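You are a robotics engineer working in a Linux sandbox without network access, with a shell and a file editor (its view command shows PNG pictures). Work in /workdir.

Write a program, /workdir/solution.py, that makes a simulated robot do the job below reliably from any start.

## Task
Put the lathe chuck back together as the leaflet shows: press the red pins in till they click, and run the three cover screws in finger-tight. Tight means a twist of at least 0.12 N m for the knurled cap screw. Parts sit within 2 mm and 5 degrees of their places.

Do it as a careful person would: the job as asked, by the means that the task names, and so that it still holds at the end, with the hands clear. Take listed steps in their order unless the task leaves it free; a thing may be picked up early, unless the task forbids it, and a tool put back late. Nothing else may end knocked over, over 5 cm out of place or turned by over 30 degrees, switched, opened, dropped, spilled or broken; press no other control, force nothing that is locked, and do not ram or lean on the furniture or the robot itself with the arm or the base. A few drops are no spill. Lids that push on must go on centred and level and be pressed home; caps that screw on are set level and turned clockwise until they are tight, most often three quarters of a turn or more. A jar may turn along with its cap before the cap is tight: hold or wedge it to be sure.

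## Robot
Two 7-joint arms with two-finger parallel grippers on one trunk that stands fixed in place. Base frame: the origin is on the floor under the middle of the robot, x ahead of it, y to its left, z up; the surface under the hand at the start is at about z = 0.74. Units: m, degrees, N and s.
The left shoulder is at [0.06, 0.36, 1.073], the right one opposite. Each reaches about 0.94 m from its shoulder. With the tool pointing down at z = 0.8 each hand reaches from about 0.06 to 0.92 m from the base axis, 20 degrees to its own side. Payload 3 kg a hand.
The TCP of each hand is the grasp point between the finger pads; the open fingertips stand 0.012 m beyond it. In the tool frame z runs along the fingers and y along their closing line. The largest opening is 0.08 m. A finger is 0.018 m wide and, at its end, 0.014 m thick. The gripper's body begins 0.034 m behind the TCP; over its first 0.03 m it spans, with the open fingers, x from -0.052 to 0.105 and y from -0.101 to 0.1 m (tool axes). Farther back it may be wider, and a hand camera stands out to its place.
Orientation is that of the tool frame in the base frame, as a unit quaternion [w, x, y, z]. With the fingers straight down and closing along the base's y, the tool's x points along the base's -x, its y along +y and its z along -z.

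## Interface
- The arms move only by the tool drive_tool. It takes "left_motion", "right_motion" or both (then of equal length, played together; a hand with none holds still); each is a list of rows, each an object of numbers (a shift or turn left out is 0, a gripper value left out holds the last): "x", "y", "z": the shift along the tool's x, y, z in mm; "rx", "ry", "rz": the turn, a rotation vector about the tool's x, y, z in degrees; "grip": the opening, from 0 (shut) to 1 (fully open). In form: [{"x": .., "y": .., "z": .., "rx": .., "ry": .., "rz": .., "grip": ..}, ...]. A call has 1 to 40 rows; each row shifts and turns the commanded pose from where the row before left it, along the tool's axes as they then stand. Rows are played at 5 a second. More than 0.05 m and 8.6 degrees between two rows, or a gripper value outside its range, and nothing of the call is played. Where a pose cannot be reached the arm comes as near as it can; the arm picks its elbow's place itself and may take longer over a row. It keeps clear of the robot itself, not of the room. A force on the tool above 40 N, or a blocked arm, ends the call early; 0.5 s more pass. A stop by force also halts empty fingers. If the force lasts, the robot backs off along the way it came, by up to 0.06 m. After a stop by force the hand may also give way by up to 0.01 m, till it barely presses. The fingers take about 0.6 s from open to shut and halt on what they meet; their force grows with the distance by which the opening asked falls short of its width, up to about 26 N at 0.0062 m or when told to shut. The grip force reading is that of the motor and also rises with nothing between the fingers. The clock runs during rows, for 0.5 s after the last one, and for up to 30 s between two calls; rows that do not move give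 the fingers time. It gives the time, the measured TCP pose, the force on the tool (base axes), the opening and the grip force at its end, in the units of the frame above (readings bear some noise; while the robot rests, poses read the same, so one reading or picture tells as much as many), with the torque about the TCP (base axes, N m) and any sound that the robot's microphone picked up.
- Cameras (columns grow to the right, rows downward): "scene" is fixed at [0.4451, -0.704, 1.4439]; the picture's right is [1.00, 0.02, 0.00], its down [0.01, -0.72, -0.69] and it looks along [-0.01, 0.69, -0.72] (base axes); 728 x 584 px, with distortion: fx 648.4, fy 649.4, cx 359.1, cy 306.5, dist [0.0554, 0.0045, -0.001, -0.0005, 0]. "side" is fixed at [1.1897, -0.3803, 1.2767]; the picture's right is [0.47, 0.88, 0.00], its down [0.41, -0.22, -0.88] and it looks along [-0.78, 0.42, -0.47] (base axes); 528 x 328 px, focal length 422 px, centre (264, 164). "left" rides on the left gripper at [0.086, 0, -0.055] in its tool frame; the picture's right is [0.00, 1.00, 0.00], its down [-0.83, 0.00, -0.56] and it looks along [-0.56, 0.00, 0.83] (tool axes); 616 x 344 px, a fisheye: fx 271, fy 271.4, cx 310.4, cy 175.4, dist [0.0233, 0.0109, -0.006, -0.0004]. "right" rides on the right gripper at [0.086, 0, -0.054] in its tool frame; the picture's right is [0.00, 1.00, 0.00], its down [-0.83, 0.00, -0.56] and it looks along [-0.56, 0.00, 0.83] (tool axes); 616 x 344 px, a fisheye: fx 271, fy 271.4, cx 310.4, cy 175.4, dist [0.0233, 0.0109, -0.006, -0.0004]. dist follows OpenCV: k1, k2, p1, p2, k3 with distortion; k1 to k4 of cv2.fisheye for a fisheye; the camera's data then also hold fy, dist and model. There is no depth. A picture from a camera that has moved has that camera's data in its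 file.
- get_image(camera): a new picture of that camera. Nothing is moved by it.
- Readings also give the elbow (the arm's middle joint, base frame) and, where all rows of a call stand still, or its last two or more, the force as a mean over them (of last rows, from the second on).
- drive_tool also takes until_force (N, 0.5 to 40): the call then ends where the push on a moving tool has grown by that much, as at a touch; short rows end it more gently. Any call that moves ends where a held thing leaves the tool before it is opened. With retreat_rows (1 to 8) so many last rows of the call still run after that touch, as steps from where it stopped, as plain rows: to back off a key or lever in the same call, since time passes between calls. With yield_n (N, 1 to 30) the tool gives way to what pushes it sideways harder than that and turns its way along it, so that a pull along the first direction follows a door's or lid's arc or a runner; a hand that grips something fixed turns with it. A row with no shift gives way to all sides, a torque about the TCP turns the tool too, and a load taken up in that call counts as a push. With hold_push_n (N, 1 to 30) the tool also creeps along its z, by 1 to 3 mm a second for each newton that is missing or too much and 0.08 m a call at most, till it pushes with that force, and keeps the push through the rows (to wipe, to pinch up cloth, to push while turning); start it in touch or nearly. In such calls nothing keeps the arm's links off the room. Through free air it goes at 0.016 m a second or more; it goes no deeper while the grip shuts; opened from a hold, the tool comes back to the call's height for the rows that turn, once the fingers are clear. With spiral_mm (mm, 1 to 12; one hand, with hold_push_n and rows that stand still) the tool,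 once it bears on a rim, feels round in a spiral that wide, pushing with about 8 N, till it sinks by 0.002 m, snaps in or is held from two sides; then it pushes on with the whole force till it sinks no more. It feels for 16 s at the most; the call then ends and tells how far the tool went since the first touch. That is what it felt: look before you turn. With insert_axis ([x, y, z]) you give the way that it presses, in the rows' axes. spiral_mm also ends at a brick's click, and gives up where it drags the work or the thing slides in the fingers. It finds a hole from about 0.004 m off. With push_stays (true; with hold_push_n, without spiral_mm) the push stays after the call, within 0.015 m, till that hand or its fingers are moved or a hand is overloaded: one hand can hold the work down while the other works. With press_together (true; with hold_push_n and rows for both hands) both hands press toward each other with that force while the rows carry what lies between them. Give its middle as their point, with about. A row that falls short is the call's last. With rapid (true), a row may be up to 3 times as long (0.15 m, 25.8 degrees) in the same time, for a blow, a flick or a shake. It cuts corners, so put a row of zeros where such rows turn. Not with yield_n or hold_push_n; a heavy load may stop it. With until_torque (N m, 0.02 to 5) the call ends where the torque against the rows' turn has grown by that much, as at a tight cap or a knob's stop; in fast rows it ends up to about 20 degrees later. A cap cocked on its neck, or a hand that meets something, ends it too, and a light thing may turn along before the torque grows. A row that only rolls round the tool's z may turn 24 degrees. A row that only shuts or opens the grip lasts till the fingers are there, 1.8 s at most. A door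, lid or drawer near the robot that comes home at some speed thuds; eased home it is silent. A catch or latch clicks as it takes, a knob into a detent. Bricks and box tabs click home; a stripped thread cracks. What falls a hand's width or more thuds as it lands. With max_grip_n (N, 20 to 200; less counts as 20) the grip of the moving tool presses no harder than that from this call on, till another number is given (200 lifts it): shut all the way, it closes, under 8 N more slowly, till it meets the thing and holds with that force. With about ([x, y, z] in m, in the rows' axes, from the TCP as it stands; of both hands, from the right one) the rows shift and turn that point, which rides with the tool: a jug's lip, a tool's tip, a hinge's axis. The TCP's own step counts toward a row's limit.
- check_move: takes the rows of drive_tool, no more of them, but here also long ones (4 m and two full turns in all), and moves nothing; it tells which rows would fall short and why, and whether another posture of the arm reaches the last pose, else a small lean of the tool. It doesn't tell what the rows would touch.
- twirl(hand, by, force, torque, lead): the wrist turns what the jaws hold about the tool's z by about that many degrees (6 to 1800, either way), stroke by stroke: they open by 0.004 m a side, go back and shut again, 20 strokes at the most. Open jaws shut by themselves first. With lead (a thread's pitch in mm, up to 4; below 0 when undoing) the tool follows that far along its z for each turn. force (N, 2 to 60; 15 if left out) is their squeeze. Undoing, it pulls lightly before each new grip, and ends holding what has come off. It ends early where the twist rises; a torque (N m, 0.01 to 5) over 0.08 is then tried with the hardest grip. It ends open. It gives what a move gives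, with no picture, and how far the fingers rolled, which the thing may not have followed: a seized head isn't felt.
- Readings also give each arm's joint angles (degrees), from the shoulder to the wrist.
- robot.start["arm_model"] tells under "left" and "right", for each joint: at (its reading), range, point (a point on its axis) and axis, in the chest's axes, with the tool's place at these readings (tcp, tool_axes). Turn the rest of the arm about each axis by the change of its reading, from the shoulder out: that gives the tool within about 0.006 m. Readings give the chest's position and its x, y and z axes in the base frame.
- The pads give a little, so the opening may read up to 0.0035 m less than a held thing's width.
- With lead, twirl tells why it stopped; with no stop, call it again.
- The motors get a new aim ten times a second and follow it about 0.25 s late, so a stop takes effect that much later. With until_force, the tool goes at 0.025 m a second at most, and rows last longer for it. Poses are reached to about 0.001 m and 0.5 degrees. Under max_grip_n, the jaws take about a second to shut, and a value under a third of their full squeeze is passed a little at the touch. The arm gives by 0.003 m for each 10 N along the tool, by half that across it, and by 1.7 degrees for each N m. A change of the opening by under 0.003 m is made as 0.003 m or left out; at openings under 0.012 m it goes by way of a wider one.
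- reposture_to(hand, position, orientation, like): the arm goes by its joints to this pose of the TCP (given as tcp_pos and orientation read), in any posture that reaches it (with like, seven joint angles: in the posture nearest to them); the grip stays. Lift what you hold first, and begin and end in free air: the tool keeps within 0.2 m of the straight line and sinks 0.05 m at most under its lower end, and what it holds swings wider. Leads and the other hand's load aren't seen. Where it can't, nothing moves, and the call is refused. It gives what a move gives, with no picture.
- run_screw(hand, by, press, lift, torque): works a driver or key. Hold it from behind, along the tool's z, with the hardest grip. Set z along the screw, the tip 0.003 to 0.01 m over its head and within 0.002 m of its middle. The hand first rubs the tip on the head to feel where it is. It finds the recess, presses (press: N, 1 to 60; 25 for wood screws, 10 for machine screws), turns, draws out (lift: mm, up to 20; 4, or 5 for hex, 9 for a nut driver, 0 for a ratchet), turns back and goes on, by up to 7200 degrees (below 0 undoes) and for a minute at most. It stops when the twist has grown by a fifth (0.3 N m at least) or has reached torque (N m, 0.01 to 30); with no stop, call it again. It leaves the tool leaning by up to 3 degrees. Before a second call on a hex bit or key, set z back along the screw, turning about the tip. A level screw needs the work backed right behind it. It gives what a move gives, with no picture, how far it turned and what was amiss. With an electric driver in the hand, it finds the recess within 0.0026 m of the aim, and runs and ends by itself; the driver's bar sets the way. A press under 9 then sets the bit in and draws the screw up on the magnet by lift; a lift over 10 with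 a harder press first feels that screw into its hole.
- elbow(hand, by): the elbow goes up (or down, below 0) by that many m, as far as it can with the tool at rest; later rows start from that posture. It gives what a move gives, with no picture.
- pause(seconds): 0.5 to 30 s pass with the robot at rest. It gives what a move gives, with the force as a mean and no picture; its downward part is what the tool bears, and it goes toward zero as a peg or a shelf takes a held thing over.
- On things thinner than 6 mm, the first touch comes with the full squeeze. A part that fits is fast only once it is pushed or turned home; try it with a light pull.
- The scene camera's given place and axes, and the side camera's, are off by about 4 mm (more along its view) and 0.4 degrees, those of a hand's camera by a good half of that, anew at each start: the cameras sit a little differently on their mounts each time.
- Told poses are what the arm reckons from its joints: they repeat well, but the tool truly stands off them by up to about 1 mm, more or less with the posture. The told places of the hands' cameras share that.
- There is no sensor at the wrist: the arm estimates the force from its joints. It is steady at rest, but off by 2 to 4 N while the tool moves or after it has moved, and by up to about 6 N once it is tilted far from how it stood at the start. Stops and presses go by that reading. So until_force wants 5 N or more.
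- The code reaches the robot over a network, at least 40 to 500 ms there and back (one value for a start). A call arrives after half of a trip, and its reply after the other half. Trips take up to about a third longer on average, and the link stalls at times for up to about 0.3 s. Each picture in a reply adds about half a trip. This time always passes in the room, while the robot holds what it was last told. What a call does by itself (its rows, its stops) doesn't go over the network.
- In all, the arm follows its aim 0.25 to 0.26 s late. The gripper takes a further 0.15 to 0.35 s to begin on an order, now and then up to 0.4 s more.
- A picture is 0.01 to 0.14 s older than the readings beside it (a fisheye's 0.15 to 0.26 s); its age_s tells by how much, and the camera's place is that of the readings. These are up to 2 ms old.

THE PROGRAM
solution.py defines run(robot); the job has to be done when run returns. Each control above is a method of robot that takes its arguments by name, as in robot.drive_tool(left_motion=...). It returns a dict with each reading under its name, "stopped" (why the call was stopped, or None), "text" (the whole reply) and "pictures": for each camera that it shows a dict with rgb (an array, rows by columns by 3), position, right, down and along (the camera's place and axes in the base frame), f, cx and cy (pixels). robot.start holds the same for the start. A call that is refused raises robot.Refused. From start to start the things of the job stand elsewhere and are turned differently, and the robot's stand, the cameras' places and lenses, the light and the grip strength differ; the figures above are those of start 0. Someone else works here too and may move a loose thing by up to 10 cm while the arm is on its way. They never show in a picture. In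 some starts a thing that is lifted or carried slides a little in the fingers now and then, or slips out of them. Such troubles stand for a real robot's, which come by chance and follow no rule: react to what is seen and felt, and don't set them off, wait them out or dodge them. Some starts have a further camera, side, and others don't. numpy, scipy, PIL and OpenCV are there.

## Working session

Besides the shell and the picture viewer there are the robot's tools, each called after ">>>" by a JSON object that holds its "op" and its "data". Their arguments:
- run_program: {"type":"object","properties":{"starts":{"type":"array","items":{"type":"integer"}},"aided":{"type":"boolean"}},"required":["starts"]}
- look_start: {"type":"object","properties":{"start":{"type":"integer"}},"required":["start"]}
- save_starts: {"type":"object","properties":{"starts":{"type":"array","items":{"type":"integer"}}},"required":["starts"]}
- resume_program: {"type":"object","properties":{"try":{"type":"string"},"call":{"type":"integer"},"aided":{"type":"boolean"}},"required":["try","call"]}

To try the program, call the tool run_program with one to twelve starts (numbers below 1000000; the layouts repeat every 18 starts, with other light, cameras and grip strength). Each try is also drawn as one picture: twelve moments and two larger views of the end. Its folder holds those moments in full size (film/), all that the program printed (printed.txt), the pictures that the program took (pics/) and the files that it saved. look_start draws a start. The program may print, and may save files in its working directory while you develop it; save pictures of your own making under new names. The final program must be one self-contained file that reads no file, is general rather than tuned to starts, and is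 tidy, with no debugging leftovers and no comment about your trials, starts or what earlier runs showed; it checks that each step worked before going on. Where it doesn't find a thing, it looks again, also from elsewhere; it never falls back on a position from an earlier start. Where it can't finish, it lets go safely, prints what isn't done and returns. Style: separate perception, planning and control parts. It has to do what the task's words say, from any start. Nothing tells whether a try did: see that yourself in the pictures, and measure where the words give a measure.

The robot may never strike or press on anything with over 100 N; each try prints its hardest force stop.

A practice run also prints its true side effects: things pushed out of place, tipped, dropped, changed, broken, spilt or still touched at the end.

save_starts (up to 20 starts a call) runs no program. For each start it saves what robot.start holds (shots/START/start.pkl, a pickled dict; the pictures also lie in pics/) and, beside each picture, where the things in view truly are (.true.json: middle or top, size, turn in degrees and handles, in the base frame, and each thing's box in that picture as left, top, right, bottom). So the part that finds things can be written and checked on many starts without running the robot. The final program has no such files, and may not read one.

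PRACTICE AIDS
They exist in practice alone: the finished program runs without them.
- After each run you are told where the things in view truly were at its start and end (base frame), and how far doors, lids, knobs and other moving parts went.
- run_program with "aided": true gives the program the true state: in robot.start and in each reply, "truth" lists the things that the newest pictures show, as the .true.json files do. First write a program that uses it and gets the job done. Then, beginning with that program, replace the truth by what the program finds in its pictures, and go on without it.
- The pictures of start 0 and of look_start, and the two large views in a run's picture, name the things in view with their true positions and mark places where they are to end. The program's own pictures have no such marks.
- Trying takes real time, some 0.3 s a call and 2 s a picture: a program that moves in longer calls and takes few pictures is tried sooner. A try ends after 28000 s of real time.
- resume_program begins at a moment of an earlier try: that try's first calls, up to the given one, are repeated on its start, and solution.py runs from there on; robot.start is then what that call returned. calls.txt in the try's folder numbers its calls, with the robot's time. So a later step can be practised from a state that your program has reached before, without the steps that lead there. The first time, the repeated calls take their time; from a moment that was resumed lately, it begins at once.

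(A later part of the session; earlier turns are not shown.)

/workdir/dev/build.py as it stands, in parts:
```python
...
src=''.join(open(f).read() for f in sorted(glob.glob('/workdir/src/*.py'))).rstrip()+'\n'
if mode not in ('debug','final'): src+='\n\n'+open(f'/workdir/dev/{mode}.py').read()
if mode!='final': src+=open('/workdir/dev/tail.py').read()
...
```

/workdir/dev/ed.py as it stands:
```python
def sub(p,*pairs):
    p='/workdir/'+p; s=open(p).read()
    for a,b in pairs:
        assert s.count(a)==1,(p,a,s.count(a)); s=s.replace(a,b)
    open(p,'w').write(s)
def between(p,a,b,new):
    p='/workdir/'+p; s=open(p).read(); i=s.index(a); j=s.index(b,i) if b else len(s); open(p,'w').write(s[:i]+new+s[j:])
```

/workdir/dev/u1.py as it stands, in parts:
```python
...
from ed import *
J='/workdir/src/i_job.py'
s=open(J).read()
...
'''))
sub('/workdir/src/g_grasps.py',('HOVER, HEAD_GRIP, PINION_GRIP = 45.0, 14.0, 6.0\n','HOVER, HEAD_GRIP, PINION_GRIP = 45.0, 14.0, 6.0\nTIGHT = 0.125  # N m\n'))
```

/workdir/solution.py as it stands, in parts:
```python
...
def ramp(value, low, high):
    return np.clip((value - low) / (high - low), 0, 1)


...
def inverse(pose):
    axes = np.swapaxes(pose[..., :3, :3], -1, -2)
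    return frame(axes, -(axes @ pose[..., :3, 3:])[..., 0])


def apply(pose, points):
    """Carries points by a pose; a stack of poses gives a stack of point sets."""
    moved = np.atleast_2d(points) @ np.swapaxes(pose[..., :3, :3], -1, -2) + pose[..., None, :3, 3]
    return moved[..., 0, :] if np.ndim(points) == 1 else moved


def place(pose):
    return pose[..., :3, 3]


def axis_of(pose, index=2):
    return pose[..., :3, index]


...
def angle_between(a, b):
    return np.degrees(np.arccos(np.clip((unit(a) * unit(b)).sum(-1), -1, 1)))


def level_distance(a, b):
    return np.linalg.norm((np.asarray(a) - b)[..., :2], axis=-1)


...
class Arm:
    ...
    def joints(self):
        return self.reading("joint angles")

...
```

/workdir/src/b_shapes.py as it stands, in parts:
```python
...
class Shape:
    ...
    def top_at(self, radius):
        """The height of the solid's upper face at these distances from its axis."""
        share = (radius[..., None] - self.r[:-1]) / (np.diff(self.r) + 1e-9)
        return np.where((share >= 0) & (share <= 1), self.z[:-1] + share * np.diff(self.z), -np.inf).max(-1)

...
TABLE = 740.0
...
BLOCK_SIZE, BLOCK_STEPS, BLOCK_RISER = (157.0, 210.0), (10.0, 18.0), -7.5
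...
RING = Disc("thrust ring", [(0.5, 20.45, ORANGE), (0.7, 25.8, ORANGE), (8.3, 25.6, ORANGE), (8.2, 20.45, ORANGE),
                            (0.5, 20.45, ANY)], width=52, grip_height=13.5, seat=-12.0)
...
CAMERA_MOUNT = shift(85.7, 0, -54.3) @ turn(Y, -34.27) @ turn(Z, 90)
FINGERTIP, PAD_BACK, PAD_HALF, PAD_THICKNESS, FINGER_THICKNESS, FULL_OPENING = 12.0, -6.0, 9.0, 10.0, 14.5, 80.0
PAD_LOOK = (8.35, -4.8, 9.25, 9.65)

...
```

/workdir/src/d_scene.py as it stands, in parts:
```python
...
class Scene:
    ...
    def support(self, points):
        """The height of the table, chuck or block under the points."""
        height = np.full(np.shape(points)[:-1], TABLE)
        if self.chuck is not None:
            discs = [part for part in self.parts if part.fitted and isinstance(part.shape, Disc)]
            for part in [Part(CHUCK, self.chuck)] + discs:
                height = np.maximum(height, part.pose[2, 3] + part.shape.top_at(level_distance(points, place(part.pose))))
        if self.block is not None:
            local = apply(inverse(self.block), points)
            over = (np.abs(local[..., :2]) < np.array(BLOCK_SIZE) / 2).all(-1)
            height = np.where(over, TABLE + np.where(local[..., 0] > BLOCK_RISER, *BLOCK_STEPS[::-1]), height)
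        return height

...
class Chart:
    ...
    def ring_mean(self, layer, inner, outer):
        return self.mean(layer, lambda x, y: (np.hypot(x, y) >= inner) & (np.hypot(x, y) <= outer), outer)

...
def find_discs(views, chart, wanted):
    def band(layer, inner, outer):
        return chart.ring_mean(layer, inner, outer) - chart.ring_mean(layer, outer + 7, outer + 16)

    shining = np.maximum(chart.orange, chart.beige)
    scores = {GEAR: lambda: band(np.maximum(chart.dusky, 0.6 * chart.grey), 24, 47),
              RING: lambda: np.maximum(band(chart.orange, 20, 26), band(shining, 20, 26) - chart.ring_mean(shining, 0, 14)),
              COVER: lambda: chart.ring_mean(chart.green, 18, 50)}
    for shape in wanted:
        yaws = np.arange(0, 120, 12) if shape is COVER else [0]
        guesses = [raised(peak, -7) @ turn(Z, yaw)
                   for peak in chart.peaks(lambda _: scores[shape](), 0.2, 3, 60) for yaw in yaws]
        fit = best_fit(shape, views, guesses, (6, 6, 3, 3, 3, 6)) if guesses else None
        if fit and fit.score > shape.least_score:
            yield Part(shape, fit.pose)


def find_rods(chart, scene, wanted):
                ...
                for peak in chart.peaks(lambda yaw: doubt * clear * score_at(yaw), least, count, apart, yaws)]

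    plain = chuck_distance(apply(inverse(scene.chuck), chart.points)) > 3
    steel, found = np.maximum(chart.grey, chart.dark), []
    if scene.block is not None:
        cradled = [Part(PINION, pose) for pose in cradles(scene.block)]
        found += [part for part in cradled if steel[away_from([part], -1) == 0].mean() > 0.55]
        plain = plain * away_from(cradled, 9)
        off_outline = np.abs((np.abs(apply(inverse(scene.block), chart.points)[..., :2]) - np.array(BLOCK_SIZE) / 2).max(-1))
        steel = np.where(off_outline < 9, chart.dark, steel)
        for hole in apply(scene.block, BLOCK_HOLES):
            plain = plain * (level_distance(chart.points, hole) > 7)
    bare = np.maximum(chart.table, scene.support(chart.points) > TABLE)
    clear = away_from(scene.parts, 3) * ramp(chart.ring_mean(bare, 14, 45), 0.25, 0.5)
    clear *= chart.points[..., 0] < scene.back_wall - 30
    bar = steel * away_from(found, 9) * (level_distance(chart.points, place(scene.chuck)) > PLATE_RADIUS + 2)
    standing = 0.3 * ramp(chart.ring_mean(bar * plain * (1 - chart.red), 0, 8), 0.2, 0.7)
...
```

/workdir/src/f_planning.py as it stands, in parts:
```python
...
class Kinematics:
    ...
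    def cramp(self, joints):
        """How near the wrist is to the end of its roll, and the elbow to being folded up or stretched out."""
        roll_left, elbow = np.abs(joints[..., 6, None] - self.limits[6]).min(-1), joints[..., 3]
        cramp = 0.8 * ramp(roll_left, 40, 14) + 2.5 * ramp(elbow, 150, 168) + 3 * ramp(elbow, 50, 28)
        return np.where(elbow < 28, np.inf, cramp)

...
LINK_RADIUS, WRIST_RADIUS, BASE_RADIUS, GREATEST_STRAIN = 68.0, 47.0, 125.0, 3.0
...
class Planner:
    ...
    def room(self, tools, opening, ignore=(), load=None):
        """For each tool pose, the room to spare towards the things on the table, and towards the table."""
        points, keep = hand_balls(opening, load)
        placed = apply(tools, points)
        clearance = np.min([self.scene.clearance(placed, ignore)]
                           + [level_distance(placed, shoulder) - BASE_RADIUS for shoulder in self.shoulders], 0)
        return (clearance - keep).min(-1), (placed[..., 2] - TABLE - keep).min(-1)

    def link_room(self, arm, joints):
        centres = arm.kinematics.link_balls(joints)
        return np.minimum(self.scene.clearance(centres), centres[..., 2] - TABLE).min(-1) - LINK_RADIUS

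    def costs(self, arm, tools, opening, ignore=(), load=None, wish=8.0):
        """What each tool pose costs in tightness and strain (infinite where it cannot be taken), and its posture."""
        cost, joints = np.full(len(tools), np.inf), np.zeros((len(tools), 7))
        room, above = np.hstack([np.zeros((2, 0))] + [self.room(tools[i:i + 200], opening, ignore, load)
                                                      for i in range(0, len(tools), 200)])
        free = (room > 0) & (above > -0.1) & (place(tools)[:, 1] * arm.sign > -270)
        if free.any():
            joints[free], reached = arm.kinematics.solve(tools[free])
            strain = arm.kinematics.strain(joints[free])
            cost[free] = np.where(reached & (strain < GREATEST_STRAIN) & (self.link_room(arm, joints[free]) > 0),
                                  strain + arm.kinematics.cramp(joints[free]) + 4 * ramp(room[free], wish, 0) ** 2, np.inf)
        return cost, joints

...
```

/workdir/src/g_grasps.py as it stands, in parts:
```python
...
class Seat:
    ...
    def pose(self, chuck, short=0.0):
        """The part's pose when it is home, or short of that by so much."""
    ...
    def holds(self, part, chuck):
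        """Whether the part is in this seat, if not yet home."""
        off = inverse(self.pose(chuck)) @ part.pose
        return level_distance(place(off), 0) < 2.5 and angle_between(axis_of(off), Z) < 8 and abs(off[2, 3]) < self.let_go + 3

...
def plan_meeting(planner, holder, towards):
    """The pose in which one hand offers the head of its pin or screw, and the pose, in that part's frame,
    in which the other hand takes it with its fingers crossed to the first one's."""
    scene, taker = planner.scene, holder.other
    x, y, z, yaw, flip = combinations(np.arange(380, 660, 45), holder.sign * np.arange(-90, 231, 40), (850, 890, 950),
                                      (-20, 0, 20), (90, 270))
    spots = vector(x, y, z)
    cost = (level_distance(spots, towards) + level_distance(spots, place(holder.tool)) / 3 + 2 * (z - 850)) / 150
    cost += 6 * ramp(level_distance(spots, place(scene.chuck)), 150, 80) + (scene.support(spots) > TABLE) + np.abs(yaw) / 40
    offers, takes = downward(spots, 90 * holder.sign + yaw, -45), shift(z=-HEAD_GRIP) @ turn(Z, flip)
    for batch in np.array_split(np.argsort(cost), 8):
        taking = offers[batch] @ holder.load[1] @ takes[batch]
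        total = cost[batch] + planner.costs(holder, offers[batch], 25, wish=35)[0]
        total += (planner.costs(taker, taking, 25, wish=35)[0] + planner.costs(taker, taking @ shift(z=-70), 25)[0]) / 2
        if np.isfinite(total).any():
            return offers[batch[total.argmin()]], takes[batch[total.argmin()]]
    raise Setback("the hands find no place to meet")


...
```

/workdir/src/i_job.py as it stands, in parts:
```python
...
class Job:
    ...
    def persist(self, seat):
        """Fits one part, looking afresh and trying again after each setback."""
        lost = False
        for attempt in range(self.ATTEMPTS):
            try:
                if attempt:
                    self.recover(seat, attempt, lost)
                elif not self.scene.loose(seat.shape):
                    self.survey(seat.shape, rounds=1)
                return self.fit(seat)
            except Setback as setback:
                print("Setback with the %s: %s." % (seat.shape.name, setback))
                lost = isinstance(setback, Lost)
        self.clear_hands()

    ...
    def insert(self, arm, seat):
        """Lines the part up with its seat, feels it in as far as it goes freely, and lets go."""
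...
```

```bash
cd /workdir; python - <<'E'
import sys; sys.path.insert(0,'/workdir/dev')
from ed import sub
sub('src/b_shapes.py',
 ("FINGERTIP, PAD_BACK, PAD_HALF, PAD_THICKNESS, FINGER_THICKNESS, FULL_OPENING = 12.0, -6.0, 9.0, 10.0, 14.5, 80.0\nPAD_LOOK = (8.35, -4.8, 9.25, 9.65)",
  "FINGERTIP, PAD_BACK, PAD_HALF, FINGER_THICKNESS, FULL_OPENING = 12.0, -6.0, 9.0, 14.5, 80.0\nPAD_LOOK = (8.35, -4.8, 9.25, 9.65)  # the front, back, tip and thickness of a pad's dark part"))
sub('src/d_scene.py',
 ("                height = np.maximum(height, part.pose[2, 3] + part.shape.top_at(level_distance(points, place(part.pose))))",
  "                top = part.shape.top_at(level_distance(points, place(part.pose)))\n                height = np.maximum(height, part.pose[2, 3] + top)"),
 ("              RING: lambda: np.maximum(band(chart.orange, 20, 26), band(shining, 20, 26) - chart.ring_mean(shining, 0, 14)),",
  "              RING: lambda: np.maximum(band(chart.orange, 20, 26),\n                                       band(shining, 20, 26) - chart.ring_mean(shining, 0, 14)),"),
 ("        off_outline = np.abs((np.abs(apply(inverse(scene.block), chart.points)[..., :2]) - np.array(BLOCK_SIZE) / 2).max(-1))",
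  "        on_block = apply(inverse(scene.block), chart.points)[..., :2]\n        off_outline = np.abs((np.abs(on_block) - np.array(BLOCK_SIZE) / 2).max(-1))"))
sub('src/f_planning.py',
 ('''            cost[free] = np.where(reached & (strain < GREATEST_STRAIN) & (self.link_room(arm, joints[free]) > 0),
                                  strain + arm.kinematics.cramp(joints[free]) + 4 * ramp(room[free], wish, 0) ** 2, np.inf)''',
  '''            reached &= (strain < GREATEST_STRAIN) & (self.link_room(arm, joints[free]) > 0)
            tightness = arm.kinematics.cramp(joints[free]) + 4 * ramp(room[free], wish, 0) ** 2
            cost[free] = np.where(reached, strain + tightness, np.inf)'''))
sub('src/g_grasps.py',
 ("        return level_distance(place(off), 0) < 2.5 and angle_between(axis_of(off), Z) < 8 and abs(off[2, 3]) < self.let_go + 3",
  "        in_line = level_distance(place(off), 0) < 2.5 and angle_between(axis_of(off), Z) < 8\n        return in_line and abs(off[2, 3]) < self.let_go + 3"),
 ("    cost += 6 * ramp(level_distance(spots, place(scene.chuck)), 150, 80) + (scene.support(spots) > TABLE) + np.abs(yaw) / 40",
  "    cost += 6 * ramp(level_distance(spots, place(scene.chuck)), 150, 80) + (scene.support(spots) > TABLE)\n    cost += np.abs(yaw) / 40"))
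sub('src/i_job.py',
 ('''            except Setback as setback:
                print("Setback with the %s: %s." % (seat.shape.name, setback))''',
  '''            except (Setback, ValueError) as setback:  # numpy raises ValueError on a picture with nothing to fit
                print("Setback with the %s: %s." % (seat.shape.name, setback))'''))
E
python - <<'E'
import glob
for f in sorted(glob.glob('/workdir/src/*.py')):
    s=open(f).read().rstrip('\n')+'\n\n\n'; open(f,'w').write(s)
E
python dev/build.py final; awk 'length>120 {print FILENAME":"FNR": "length}' solution.py; grep -n -B3 "^# =====.*" solution.py | grep -A0 -c . ; python - <<'E'
import re
s=open('/workdir/solution.py').read()
print(len(re.findall(r'\n\n\n\n',s)), re.findall(r'[^\n]\n\n?# ====.*\n# [A-Z].*',s))
E
grep -n "#" solution.py | grep -v "# ====" | cut -c1-150
```

```text
final 1982 lines
62
0 ['n\n\n# ======================================================================================================\n# Geometry']
17:# Geometry
136:# Known shapes
139:# A tint is the way a surface stands out from its surroundings, in (log red/green, log blue/green, log light).
143:# Points along edges. An edge with a drop tops a wall, whose foot is the outline where the wall faces the eye.
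332:# The hand camera in the tool's frame, as drawn; each one sits a little off it.
335:PAD_LOOK = (8.35, -4.8, 9.25, 9.65)  # the front, back, tip and thickness of a pad's dark part
361:# Perception: pictures, and fitting a known shape to their edges
421:# The score (0 to 1) tells how well a shape's edges fit on average; the evidence also counts how many are seen.
516:# Perception: what stands where on the table
535:        self.back_wall = 900.0  # the x beyond which the bench's back and its shelves stand
537:        self.dismissed = []  # (shape, place) where a close look found no such part
538:        self.troubles = []  # places where fetching a part went wrong
539:        self.misses = []  # tool poses in which the fingers got no hold
833:# Perception: close looks at single things
836:GLANCE_SCORE = 0.17  # how well a part has to fit a single picture, where its pose is nearly known
837:CLUTTER_SCORE = 0.4  # how well a rod has to fit among the chuck's many edges
960:# Planning: where the hands can be, and how they get there
1047:# The gripper's body, the camera on its strut, and what stands out from the wrist, in the tool's frame.
1154:# Planning: how parts are taken, passed on and put in their places
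1158:TIGHT = 0.125  # N m
1160:# Tool poses that close from `opening` on a part `width` wide (None if unknown), and how awkward each one is.
1389:# Control: one arm's moves, grip and camera
1414:        self.chuck = None  # the chuck's pose by this arm's own reckoning
1415:        self.load = None  # (shape, pose in the tool's frame) of what it holds
1416:        self.way_out = []  # poses through which it can leave the tight place it is in
1562:# The job
1567:    # Rounds of places for the left camera, mirrored for the right one: x, y, and the tool's yaw and pitch.
1602:            except (Setback, ValueError) as setback:  # numpy raises ValueError on a picture with nothing to fit
1646:    # ---- looking ----
1729:    # ---- fetching ----
1814:    # ---- fitting ----
```

```bash
cd /workdir; cp solution.py dev/solution_final1.py
```

```text
(no output)
```

>>> {"op": "run_program", "data": {"starts": [7200,7202,7203,7204,7206,7208,7210,7212,7215,7217]}}

```text
start 7200: the program ran to its end; ended at 1354 s after 681 calls; force stops 2, the hardest at 52 N; side effects: none; picture: runs/032_start7200/film.png
truly, at the start (base frame, m): scroll gear middle [0.61, 0.278, 0.752], turned 50.0 degrees; thrust ring middle [0.364, 0.267, 0.744], turned 50.0 degrees; back cover middle [0.561, 0.497, 0.75], turned -104.0 degrees; pinion middle [0.37, -0.135, 0.761], turned -77.0 degrees; pinion middle [0.384, -0.198, 0.761], turned -77.0 degrees; pinion middle [0.399, -0.262, 0.761], turned -77.0 degrees; retaining pin middle [0.571, -0.294, 0.746], turned -95.0 degrees; knurled cap screw middle [0.669, 0.165, 0.748], turned 59.0 degrees; retaining pin middle [0.684, -0.002, 0.746], turned -132.0 degrees; knurled cap screw middle [0.357, -0.034, 0.748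], turned 94.0 degrees; retaining pin middle [0.64, -0.073, 0.746], turned -151.0 degrees; knurled cap screw middle [0.487, -0.353, 0.748], turned 40.0 degrees; parts block middle [0.427, -0.189, 0.749], turned -77.0 degrees; leaflet middle [0.845, 0.052, 0.873], turned -80.0 degrees
truly, at the end (base frame, m): scroll gear middle [0.52, 0.1, 0.786], turned -179.0 degrees; thrust ring middle [0.52, 0.1, 0.802], turned -158.0 degrees; back cover middle [0.525, 0.093, 0.817], turned 30.0 degrees; pinion middle [0.495, 0.143, 0.794], turned -150.0 degrees; pinion middle [0.495, 0.057, 0.794], turned -30.0 degrees; pinion middle [0.569, 0.1, 0.794], turned 90.0 degrees; retaining pin middle [0.58, 0.1, 0.81], turned 122.0 degrees; knurled cap screw middle [0.55, 0.152, 0.813], turned 161.0 degrees; retaining pin middle [0.49, 0.152, 0.81], turned -147.0 degrees; knurled cap screw middle [0.46, 0.1, 0.813], turned -50.0 degrees; retaining pin middle [0.49, 0.048, 0.81], turned 58.0 degrees; knurled cap screw middle [0.55, 0.048, 0.813], turned -52.0 degrees; parts block middle [0.427, -0.188, 0.749], turned -77.0 degrees
Setback with the screw: the screw slipped out of the fingers.
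The chuck is together: the pins are pressed home and the screws are tight.

start 7202: the program ran to its end; ended at 1194 s after 614 calls; force stops 0; side effects: none; picture: runs/032_start7202/film.png
truly, at the start (base frame, m): scroll gear middle [0.607, 0.175, 0.752], turned -33.0 degrees; thrust ring middle [0.468, 0.189, 0.744], turned -67.0 degrees; back cover middle [0.508, 0.328, 0.75], turned 92.0 degrees; pinion middle [0.542, -0.162, 0.761], turned -86.0 degrees; pinion middle [0.546, -0.227, 0.761], turned -86.0 degrees; pinion middle [0.551, -0.292, 0.761], turned -86.0 degrees; retaining pin middle [0.378, 0.043, 0.746], turned -8.0 degrees; knurled cap screw middle [0.334, 0.118, 0.748], turned 76.0 degrees; retaining pin middle [0.366, -0.103, 0.746], turned -86.0 degrees; knurled cap screw middle [0.361, -0.012, 0.748], turned -131.0 degrees; retaining pin middle [0.357, -0.298, 0.746], turned -129.0 degrees; knurled cap screw middle [0.421, -0.198, 0.748], turned -36.0 degrees; parts block middle [0.59, -0.224, 0.749], turned -86.0 degrees; leaflet middle [0.808, 0.155, 0.873], turned -86.0 degrees
truly, at the end (base frame, m): scroll gear middle [0.52, 0.05, 0.786], turned -90.0 degrees; thrust ring middle [0.52, 0.05, 0.802], turned -126.0 degrees; back cover middle [0.524, 0.043, 0.817], turned 30.0 degrees; pinion middle [0.495, 0.093, 0.794], turned -150.0 degrees; pinion middle [0.495, 0.008, 0.794], turned -30.0 degrees; pinion middle [0.569, 0.05, 0.794], turned 90.0 degrees; retaining pin middle [0.49, 0.102, 0.81], turned -157.0 degrees; knurled cap screw middle [0.55, -0.002, 0.813], turned -68.0 degrees; retaining pin middle [0.49, -0.002, 0.81], turned 60.0 degrees; knurled cap screw middle [0.46, 0.05, 0.813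], turned -76.0 degrees; retaining pin middle [0.58, 0.05, 0.81], turned -140.0 degrees; knurled cap screw middle [0.55, 0.102, 0.813], turned -67.0 degrees; parts block middle [0.59, -0.224, 0.749], turned -86.0 degrees
The chuck is together: the pins are pressed home and the screws are tight.

start 7203: the program ran to its end; ended at 788 s after 301 calls; force stops 0; side effects: none; picture: runs/032_start7203/film.png
truly, at the start (base frame, m): scroll gear middle [0.558, 0.192, 0.752], turned 62.0 degrees; thrust ring middle [0.303, 0.059, 0.744], turned -169.0 degrees; back cover middle [0.433, 0.389, 0.75], turned -172.0 degrees; pinion middle [0.45, -0.155, 0.761], turned -90.0 degrees; pinion middle [0.45, -0.22, 0.761], turned -90.0 degrees; pinion middle [0.45, -0.285, 0.761], turned -90.0 degrees; retaining pin middle [0.343, -0.259, 0.746], turned -94.0 degrees; knurled cap screw middle [0.467, -0.366, 0.748], turned -84.0 degrees; retaining pin middle [0.587, -0.07, 0.746], turned 143.0 degrees; knurled cap screw middle [0.326, -0.085, 0.748], turned -101.0 degrees; retaining pin middle [0.312, -0.15, 0.746], turned -56.0 degrees; knurled cap screw middle [0.62, 0.03, 0.748], turned -130.0 degrees; leaflet middle [0.767, 0.131, 0.873], turned -92.0 degrees; parts block middle [0.494, -0.22, 0.749], turned -90.0 degrees; lid middle [1.035, -0.26, 1.065], turned 90.0 degrees
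truly, at the end (base frame, m): scroll gear middle [0.47, 0.05, 0.786], turned 37.0 degrees; thrust ring middle [0.444, 0.052, 0.802], turned -97.0 degrees; back cover middle [0.433, 0.389, 0.75], turned -172.0 degrees; pinion middle [0.45, -0.155, 0.761], turned -90.0 degrees; pinion middle [0.45, -0.22, 0.761], turned -90.0 degrees; pinion middle [0.45, -0.285, 0.761], turned -90.0 degrees; retaining pin middle [0.343, -0.259, 0.746], turned -94.0 degrees; knurled cap screw middle [0.467, -0.366, 0.748], turned -84.0 degrees; retaining pin middle [0.587, -0.07, 0.746], turned 143.0 degrees; knurled cap screw middle [0.326, -0.085, 0.748], turned -101.0 degrees; retaining pin middle [0.312, -0.15, 0.746], turned -56.0 degrees; knurled cap screw middle [0.62, 0.03, 0.748], turned -130.0 degrees; parts block middle [0.494, -0.22, 0.749], turned -90.0 degrees
Setback with the thrust ring: the thrust ring slipped out of the fingers.
Setback with the thrust ring: the thrust ring slipped out of the fingers.
Setback with the thrust ring: it is not where it was seen.
Setback with the thrust ring: it is nowhere to be seen.
Setback with the thrust ring: it is not where it was seen.
Setback with the thrust ring: it is nowhere to be seen.
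Setback with the thrust ring: it is nowhere to be seen.
Setback with the thrust ring: it is nowhere to be seen.
Setback with the thrust ring: it is nowhere to be seen.
Setback with the thrust ring: it is nowhere to be seen.
Setback with the thrust ring: it is nowhere to be seen.
Not done: the thrust ring at 0 degrees round the chuck.
Not done: the pinion at 0 degrees round the chuck.
Not done: the pinion at 120 degrees round the chuck.
Not done: the pinion at 240 degrees round the chuck.
Not done: the red pin at 0 degrees round the chuck.
Not done: the red pin at 120 degrees round the chuck.
Not done: the red pin at 240 degrees round the chuck.
Not done: the cover at 60 degrees round the chuck.
Not done: the screw at 60 degrees round the chuck.
Not done: the screw at 180 degrees round the chuck.
Not done: the screw at 300 degrees round the chuck.

start 7204: the program ran to its end; ended at 1266 s after 603 calls; force stops 2, the hardest at 64 N; side effects: none; picture: runs/032_start7204/film.png
truly, at the start (base frame, m): scroll gear middle [0.475, 0.141, 0.752], turned -11.0 degrees; thrust ring middle [0.39, -0.046, 0.744], turned -42.0 degrees; back cover middle [0.701, 0.335, 0.75], turned -33.0 degrees; pinion middle [0.52, -0.191, 0.761], turned -91.0 degrees; pinion middle [0.519, -0.256, 0.761], turned -91.0 degrees; pinion middle [0.517, -0.321, 0.761], turned -91.0 degrees; retaining pin middle [0.679, -0.283, 0.746], turned -80.0 degrees; knurled cap screw middle [0.382, -0.191, 0.748], turned 141.0 degrees; retaining pin middle [0.469, -0.087, 0.746], turned 176.0 degrees; knurled cap screw middle [0.775, -0.301, 0.748], turned -125.0 degrees; retaining pin middle [0.503, -0.402, 0.746], turned -103.0 degrees; knurled cap screw middle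 [0.723, -0.382, 0.748], turned -119.0 degrees; parts block middle [0.562, -0.256, 0.749], turned -91.0 degrees; leaflet middle [0.836, -0.014, 0.873], turned -92.0 degrees
truly, at the end (base frame, m): scroll gear middle [0.57, 0.0, 0.786], turned 140.0 degrees; thrust ring middle [0.57, 0.0, 0.802], turned -132.0 degrees; back cover middle [0.561, 0.0, 0.817], turned -90.0 degrees; pinion middle [0.619, 0.0, 0.794], turned 90.0 degrees; pinion middle [0.545, 0.043, 0.794], turned -150.0 degrees; pinion middle [0.545, -0.042, 0.794], turned -30.0 degrees; retaining pin middle [0.54, 0.052, 0.81], turned -60.0 degrees; knurled cap screw middle [0.6, 0.052, 0.813], turned -73.0 degrees; retaining pin middle [0.63, 0.0, 0.81], turned -60.0 degrees; knurled cap screw middle [0.51, 0.0, 0.813], turned -78.0 degrees; retaining pin middle [0.54, -0.052, 0.81], turned 60.0 degrees; knurled cap screw middle [0.6, -0.052, 0.813], turned -68.0 degrees; parts block middle [0.562, -0.256, 0.749], turned -91.0 degrees
The chuck is together: the pins are pressed home and the screws are tight.

start 7206: the program ran to its end; ended at 1408 s after 744 calls; force stops 1, the hardest at 46 N; side effects: none; picture: runs/032_start7206/film.png
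truly, at the start (base frame, m): scroll gear middle [0.678, 0.209, 0.752], turned 56.0 degrees; thrust ring middle [0.487, 0.233, 0.744], turned -150.0 degrees; back cover middle [0.663, 0.407, 0.75], turned 126.0 degrees; pinion middle [0.618, -0.155, 0.761], turned -92.0 degrees; pinion middle [0.616, -0.22, 0.761], turned -92.0 degrees; pinion middle [0.614, -0.285, 0.761], turned -92.0 degrees; retaining pin middle [0.457, 0.046, 0.746], turned -94.0 degrees; knurled cap screw middle [0.741, 0.017, 0.748], turned -176.0 degrees; retaining pin middle [0.522, -0.179, 0.746], turned 140.0 degrees; knurled cap screw middle [0.879, -0.324, 0.748], turned 141.0 degrees; retaining pin middle [0.771, -0.073, 0.746], turned -10.0 degrees; knurled cap screw middle [0.7, -0.079, 0.748], turned 57.0 degrees; parts block middle [0.66, -0.221, 0.749], turned -92.0 degrees
truly, at the end (base frame, m): thrust ring middle [0.62, 0.05, 0.802], turned -148.0 degrees; back cover middle [0.611, 0.05, 0.817], turned -90.0 degrees; pinion middle [0.669, 0.05, 0.794], turned 90.0 degrees; pinion middle [0.595, 0.093, 0.794], turned -149.0 degrees; pinion middle [0.596, 0.008, 0.794], turned -29.0 degrees; retaining pin middle [0.68, 0.05, 0.81], turned 112.0 degrees; knurled cap screw middle [0.56, 0.05, 0.813], turned 71.0 degrees; retaining pin middle [0.59, -0.002, 0.81], turned 62.0 degrees; knurled cap screw middle [0.65, -0.002, 0.813], turned -73.0 degrees; retaining pin middle [0.59, 0.102, 0.81], turned -140.0 degrees; knurled cap screw middle [0.65, 0.102, 0.813], turned -49.0 degrees
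Setback with the screw: it is not where it was seen.
The chuck is together: the pins are pressed home and the screws are tight.

start 7208: the program ran to its end; ended at 1538 s after 761 calls; force stops 1, the hardest at 40 N; side effects: none; picture: runs/032_start7208/film.png
truly, at the start (base frame, m): scroll gear middle [0.487, 0.28, 0.752], turned 111.0 degrees; thrust ring middle [0.293, 0.288, 0.744], turned -18.0 degrees; back cover middle [0.396, 0.47, 0.75], turned -69.0 degrees; pinion middle [0.42, -0.122, 0.761], turned -90.0 degrees; pinion middle [0.421, -0.187, 0.761], turned -90.0 degrees; pinion middle [0.421, -0.252, 0.761], turned -90.0 degrees; retaining pin middle [0.327, 0.023, 0.746], turned -71.0 degrees; knurled cap screw middle [0.593, -0.115, 0.748], turned -149.0 degrees; retaining pin middle [0.584, -0.071, 0.746], turned 150.0 degrees; knurled cap screw middle [0.47, -0.033, 0.748], turned -127.0 degrees; retaining pin middle [0.333, 0.116, 0.746], turned -140.0 degrees; knurled cap screw middle [0.618, -0.194, 0.748], turned 91.0 degrees; leaflet middle [0.767, 0.171, 0.873], turned -89.0 degrees; parts block middle [0.464, -0.187, 0.749], turned -90.0 degrees
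truly, at the end (base frame, m): scroll gear middle [0.47, 0.1, 0.786], turned -49.0 degrees; thrust ring middle [0.47, 0.1, 0.802], turned -19.0 degrees; back cover middle [0.475, 0.108, 0.817], turned 149.0 degrees; pinion middle [0.445, 0.143, 0.794], turned -150.0 degrees; pinion middle [0.446, 0.058, 0.794], turned 152.0 degrees; pinion middle [0.519, 0.1, 0.794], turned 90.0 degrees; retaining pin middle [0.44, 0.152, 0.81], turned -156.0 degrees; knurled cap screw middle [0.41, 0.1, 0.813], turned -63.0 degrees; retaining pin middle [0.44, 0.048, 0.81], turned -121.0 degrees; knurled cap screw middle [0.5, 0.152, 0.813], turned -51.0 degrees; retaining pin middle [0.53, 0.1, 0.81], turned -178.0 degrees; knurled cap screw middle [0.5, 0.048, 0.813], turned -64.0 degrees; parts block middle [0.464, -0.187, 0.749], turned -90.0 degrees
truly, parts that move: spray bottle trigger turns from 0 (shut) to 20 (open) degrees: -0 at the start, -0 to -0 on the way, -0 at the end
Setback with the pinion: the pinion slipped out of the fingers.
Setback with the pinion: the pinion slipped out of the fingers.
Setback with the pinion: it is not where it was seen.
Setback with the pinion: it is not where it was seen.
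Setback with the pinion: it is not where it was seen.
The chuck is together: the pins are pressed home and the screws are tight.

start 7210: the program ran to its end; ended at 1311 s after 680 calls; force stops 1, the hardest at 44 N; side effects: none; picture: runs/032_start7210/film.png
truly, at the start (base frame, m): scroll gear middle [0.387, 0.12, 0.752], turned -92.0 degrees; thrust ring middle [0.421, 0.297, 0.744], turned -72.0 degrees; back cover middle [0.583, 0.177, 0.75], turned 48.0 degrees; pinion middle [0.5, -0.205, 0.761], turned -90.0 degrees; pinion middle [0.5, -0.27, 0.761], turned -90.0 degrees; pinion middle [0.5, -0.335, 0.761], turned -90.0 degrees; retaining pin middle [0.81, -0.276, 0.746], turned 101.0 degrees; knurled cap screw middle [0.527, -0.422, 0.748], turned 36.0 degrees; retaining pin middle [0.375, 0.029, 0.746], turned -119.0 degrees; knurled cap screw middle [0.47, -0.127, 0.748], turned -122.0 degrees; retaining pin middle [0.415, -0.276, 0.746], turned -154.0 degrees; knurled cap screw middle [0.64, -0.107, 0.748], turned 59.0 degrees; parts block middle [0.544, -0.27, 0.749], turned -90.0 degrees; leaflet middle [0.818, -0.011, 0.873], turned -81.0 degrees
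truly, at the end (base frame, m): scroll gear middle [0.52, 0.0, 0.786], turned 61.0 degrees; thrust ring middle [0.52, 0.0, 0.802], turned -64.0 degrees; back cover middle [0.525, -0.007, 0.817], turned 30.0 degrees; pinion middle [0.495, 0.043, 0.794], turned -150.0 degrees; pinion middle [0.495, -0.042, 0.794], turned -30.0 degrees; pinion middle [0.569, 0.0, 0.794], turned 90.0 degrees; retaining pin middle [0.58, 0.0, 0.81], turned 84.0 degrees; knurled cap screw middle [0.55, 0.052, 0.813], turned -47.0 degrees; retaining pin middle [0.49, 0.052, 0.81], turned -67.0 degrees; knurled cap screw middle [0.46, 0.0, 0.813], turned -69.0 degrees; retaining pin middle [0.49, -0.052, 0.81], turned 88.0 degrees; knurled cap screw middle [0.55, -0.052, 0.813], turned -60.0 degrees; parts block middle [0.544, -0.27, 0.749], turned -90.0 degrees
The chuck is together: the pins are pressed home and the screws are tight.

start 7212: the program ran to its end; ended at 1462 s after 756 calls; force stops 0; side effects: none; picture: runs/032_start7212/film.png
truly, at the start (base frame, m): scroll gear middle [0.513, 0.215, 0.752], turned 46.0 degrees; thrust ring middle [0.605, 0.358, 0.744], turned 116.0 degrees; back cover middle [0.519, 0.496, 0.75], turned -134.0 degrees; pinion middle [0.603, -0.128, 0.761], turned -89.0 degrees; pinion middle [0.604, -0.193, 0.761], turned -89.0 degrees; pinion middle [0.606, -0.258, 0.761], turned -89.0 degrees; retaining pin middle [0.429, 0.061, 0.746], turned -104.0 degrees; knurled cap screw middle [0.639, -0.039, 0.748], turned 101.0 degrees; retaining pin middle [0.831, -0.146, 0.746], turned -10.0 degrees; knurled cap screw middle [0.454, -0.268, 0.748], turned -169.0 degrees; retaining pin middle [0.713, -0.004, 0.746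], turned 37.0 degrees; knurled cap screw middle [0.559, -0.046, 0.748], turned 122.0 degrees; parts block middle [0.648, -0.192, 0.749], turned -89.0 degrees; leaflet middle [0.93, 0.135, 0.873], turned -80.0 degrees
truly, at the end (base frame, m): scroll gear middle [0.62, 0.1, 0.786], turned -162.0 degrees; thrust ring middle [0.62, 0.1, 0.802], turned 56.0 degrees; back cover middle [0.611, 0.1, 0.817], turned -91.0 degrees; pinion middle [0.669, 0.1, 0.794], turned 90.0 degrees; pinion middle [0.595, 0.143, 0.794], turned -150.0 degrees; pinion middle [0.596, 0.058, 0.794], turned -30.0 degrees; retaining pin middle [0.59, 0.152, 0.81], turned 118.0 degrees; knurled cap screw middle [0.65, 0.152, 0.813], turned -63.0 degrees; retaining pin middle [0.59, 0.048, 0.81], turned -144.0 degrees; knurled cap screw middle [0.65, 0.048, 0.813], turned -58.0 degrees; retaining pin middle [0.68, 0.1, 0.81], turned -99.0 degrees; knurled cap screw middle [0.56, 0.1, 0.813], turned -59.0 degrees
Setback with the scroll gear: it has been moved.
The chuck is together: the pins are pressed home and the screws are tight.

start 7215: the program ran to its end; ended at 1344 s after 637 calls; force stops 1, the hardest at 43 N; side effects: none; picture: runs/032_start7215/film.png
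truly, at the start (base frame, m): scroll gear middle [0.614, 0.106, 0.752], turned -73.0 degrees; thrust ring middle [0.397, 0.121, 0.744], turned -142.0 degrees; back cover middle [0.544, 0.352, 0.75], turned -150.0 degrees; pinion middle [0.507, -0.288, 0.761], turned -77.0 degrees; pinion middle [0.521, -0.351, 0.761], turned -77.0 degrees; pinion middle [0.536, -0.414, 0.761], turned -77.0 degrees; retaining pin middle [0.42, -0.131, 0.746], turned -148.0 degrees; knurled cap screw middle [0.42, 0.035, 0.748], turned 133.0 degrees; retaining pin middle [0.624, -0.216, 0.746], turned 46.0 degrees; knurled cap screw middle [0.707, -0.092, 0.748], turned -90.0 degrees; retaining pin middle [0.724, -0.36, 0.746], turned -8.0 degrees; knurled cap screw middle [0.532, -0.185, 0.748], turned -129.0 degrees; parts block middle [0.564, -0.341, 0.749], turned -77.0 degrees; leaflet middle [0.876, -0.095, 0.873], turned -97.0 degrees
truly, at the end (base frame, m): scroll gear middle [0.57, -0.05, 0.786], turned 52.0 degrees; thrust ring middle [0.57, -0.05, 0.802], turned -48.0 degrees; back cover middle [0.574, -0.057, 0.817], turned 30.0 degrees; pinion middle [0.545, -0.007, 0.794], turned -150.0 degrees; pinion middle [0.546, -0.092, 0.794], turned -30.0 degrees; pinion middle [0.619, -0.05, 0.794], turned 90.0 degrees; retaining pin middle [0.54, 0.002, 0.81], turned -149.0 degrees; knurled cap screw middle [0.6, 0.002, 0.813], turned -77.0 degrees; retaining pin middle [0.54, -0.102, 0.81], turned 72.0 degrees; knurled cap screw middle [0.51, -0.05, 0.813], turned -88.0 degrees; retaining pin middle [0.63, -0.05, 0.81], turned -59.0 degrees; knurled cap screw middle [0.6, -0.102, 0.813], turned -79.0 degrees; parts block middle [0.564, -0.341, 0.749], turned -77.0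 degrees
Setback with the thrust ring: the thrust ring slipped out of the fingers.
The chuck is together: the pins are pressed home and the screws are tight.

start 7217: the program ran to its end; ended at 1344 s after 665 calls; force stops 1, the hardest at 40 N; side effects: none; picture: runs/032_start7217/film.png
truly, at the start (base frame, m): scroll gear middle [0.475, 0.179, 0.752], turned 161.0 degrees; thrust ring middle [0.343, 0.122, 0.744], turned 105.0 degrees; back cover middle [0.489, 0.4, 0.75], turned -12.0 degrees; pinion middle [0.487, -0.141, 0.761], turned -98.0 degrees; pinion middle [0.478, -0.205, 0.761], turned -98.0 degrees; pinion middle [0.469, -0.27, 0.761], turned -98.0 degrees; retaining pin middle [0.488, -0.366, 0.746], turned -54.0 degrees; knurled cap screw middle [0.337, -0.004, 0.748], turned -72.0 degrees; retaining pin middle [0.385, -0.169, 0.746], turned -177.0 degrees; knurled cap screw middle [0.424, -0.469, 0.748], turned -165.0 degrees; retaining pin middle [0.308, -0.256, 0.746], turned -99.0 degrees; knurled cap screw middle [0.535, -0.375, 0.748], turned -58.0 degrees; parts block middle [0.521, -0.211, 0.749], turned -98.0 degrees; leaflet middle [0.756, -0.036, 0.873], turned -97.0 degrees
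truly, at the end (base frame, m): scroll gear middle [0.47, 0.0, 0.786], turned -75.0 degrees; thrust ring middle [0.47, 0.0, 0.802], turned 106.0 degrees; back cover middle [0.462, 0.001, 0.817], turned -90.0 degrees; pinion middle [0.445, -0.042, 0.794], turned -30.0 degrees; pinion middle [0.519, 0.0, 0.794], turned 90.0 degrees; retaining pin middle [0.53, 0.0, 0.81], turned 66.0 degrees; knurled cap screw middle [0.41, 0.0, 0.813], turned -86.0 degrees; retaining pin middle [0.44, 0.052, 0.81], turned -64.0 degrees; knurled cap screw middle [0.5, 0.052, 0.813], turned -49.0 degrees; retaining pin middle [0.44, -0.052, 0.81], turned 65.0 degrees; knurled cap screw middle [0.5, -0.052, 0.813], turned -68.0 degrees; parts block middle [0.521, -0.211, 0.749], turned -98.0 degrees
Setback with the screw: it is not where it was seen.
The chuck is together: the pins are pressed home and the screws are tight.
```

```bash
cd /workdir; ls runs/032_start7203/pics | grep png | tr '\n' ' '; sed -n 40,130p runs/032_start7203/calls.txt | tr '\n' ';' | sed 's/_tool//g; s/ s / /g'; cat dev/montage.py
```

```text
000_left.png 000_right.png 000_scene.png 000_side.png 005_left.png 007_left.png 011_right.png 014_right.png 017_right.png 019_right.png 023_left.png 026_left.png 028_left.png 031_left.png 035_left.png 045_left.png 058_left.png 061_left.png 065_left.png 078_left.png 080_left.png 084_right.png 086_right.png 090_left.png 092_left.png 096_left.png 108_left.png 110_left.png 113_left.png 115_left.png 119_left.png 121_left.png 124_right.png 127_right.png 129_right.png 131_right.png 135_left.png 137_left.png 140_left.png 142_left.png 145_right.png 148_right.png 152_left.png 154_left.png 156_left.png 158_left.png 162_left.png 164_left.png 167_right.png 169_right.png 172_right.png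 174_right.png 178_left.png 180_left.png 182_left.png 185_left.png 188_right.png 190_right.png 194_left.png 196_left.png 199_right.png 201_right.png 204_right.png 206_right.png 209_left.png 211_left.png 214_left.png 216_left.png 219_right.png 221_right.png 225_left.png 227_left.png 230_right.png 232_right.png 234_right.png 237_right.png 240_left.png 242_left.png 244_left.png 247_left.png 250_right.png 252_right.png 256_left.png 258_left.png 260_left.png 262_left.png 265_right.png 267_right.png 270_right.png 272_right.png 275_left.png 277_left.png 279_left.png 281_left.png 285_right.png 287_right.png 290_left.png 292_left.png 296_right.png 298_right.png 300_right.png 302_right.png 305_left.png 307_left.png 310_left.png 312_left.png 315_right.png 317_right.png 320_left.png 323_left.png 326_right.png 328_right.png 330_right.png 332_right.png 335_left.png 337_left.png 340_left.png 342_left.png 345_right.png 347_right.png 40 84.3 drive;41 86.0 drive;42 87.4 drive;43 88.9 drive;44 90.6 reposture_to;45 90.9 get_image;46 96.2 reposture_to;47 96.4 get_image;48 101.5 drive;49 104.9 reposture_to;50 105.2 get_image;51 107.8 drive;52 109.8 drive;53 111.6 drive;54 113.1 drive;55 115.0 drive;56 116.6 reposture_to;57 119.5 reposture_to;58 121.1 drive;59 123.7 reposture_to;60 124.0 get_image;61 127.6 reposture_to;62 127.8 get_image;63 131.6 reposture_to;64 134.2 reposture_to;65 134.5 get_image;66 138.1 reposture_to;67 138.3 get_image;68 148.0 reposture_to;69 150.5 reposture_to;70 150.7 get_image;71 155.4 reposture_to;72 155.6 get_image;73 161.2 drive;74 163.3 reposture_to;75 163.6 get_image;76 166.1 drive;77 168.2 drive;78 170.0 drive;79 171.6 drive;80 173.4 drive;81 175.1 reposture_to;82 177.7 reposture_to;83 179.4 drive;84 182.7 reposture_to;85 182.9 get_image;86 187.7 reposture_to;87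 187.9 get_image;88 190.8 reposture_to;89 191.1 get_image;90 194.4 reposture_to;91 194.6 get_image;92 199.7 reposture_to;93 201.7 reposture_to;94 201.9 get_image;95 204.8 reposture_to;96 205.1 get_image;97 208.8 reposture_to;98 211.5 reposture_to;99 211.7 get_image;100 215.3 reposture_to;101 215.5 get_image;102 222.6 reposture_to;103 222.8 get_image;104 226.4 reposture_to;105 226.6 get_image;106 228.7 reposture_to;107 232.9 reposture_to;108 233.2 get_image;109 236.6 reposture_to;110 236.8 get_image;111 248.8 reposture_to;112 249.0 get_image;113 252.8 reposture_to;114 253.0 get_image;115 257.2 reposture_to;116 260.1 reposture_to;117 260.4 get_image;118 264.2 reposture_to;119 264.4 get_image;120 280.3 reposture_to;121 282.8 reposture_to;122 283.1 get_image;123 287.1 reposture_to;124 287.3 get_image;125 290.4 reposture_to;126 290.7 get_image;127 294.1 reposture_to;128 294.3 get_image;129 299.4 reposture_to;130 301.5 reposture_to;import sys,cv2,numpy as np
def montage(files,cols,scale=1.0,out='dev/m.png',labels=None):
    ims=[cv2.imread(f) if isinstance(f,str) else f for f in files]
    ims=[cv2.resize(i,None,fx=scale,fy=scale,interpolation=cv2.INTER_AREA if scale<1 else cv2.INTER_CUBIC) for i in ims]
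    h=max(i.shape[0] for i in ims); w=max(i.shape[1] for i in ims)
    rows=(len(ims)+cols-1)//cols
    M=np.zeros((rows*h,cols*w,3),np.uint8)
    for k,i in enumerate(ims):
        r,c=divmod(k,cols); M[r*h:r*h+i.shape[0],c*w:c*w+i.shape[1]]=i
        if labels: cv2.putText(M,str(labels[k]),(c*w+5,r*h+20),0,0.6,(0,255,255),2)
    cv2.imwrite(out,M)
```

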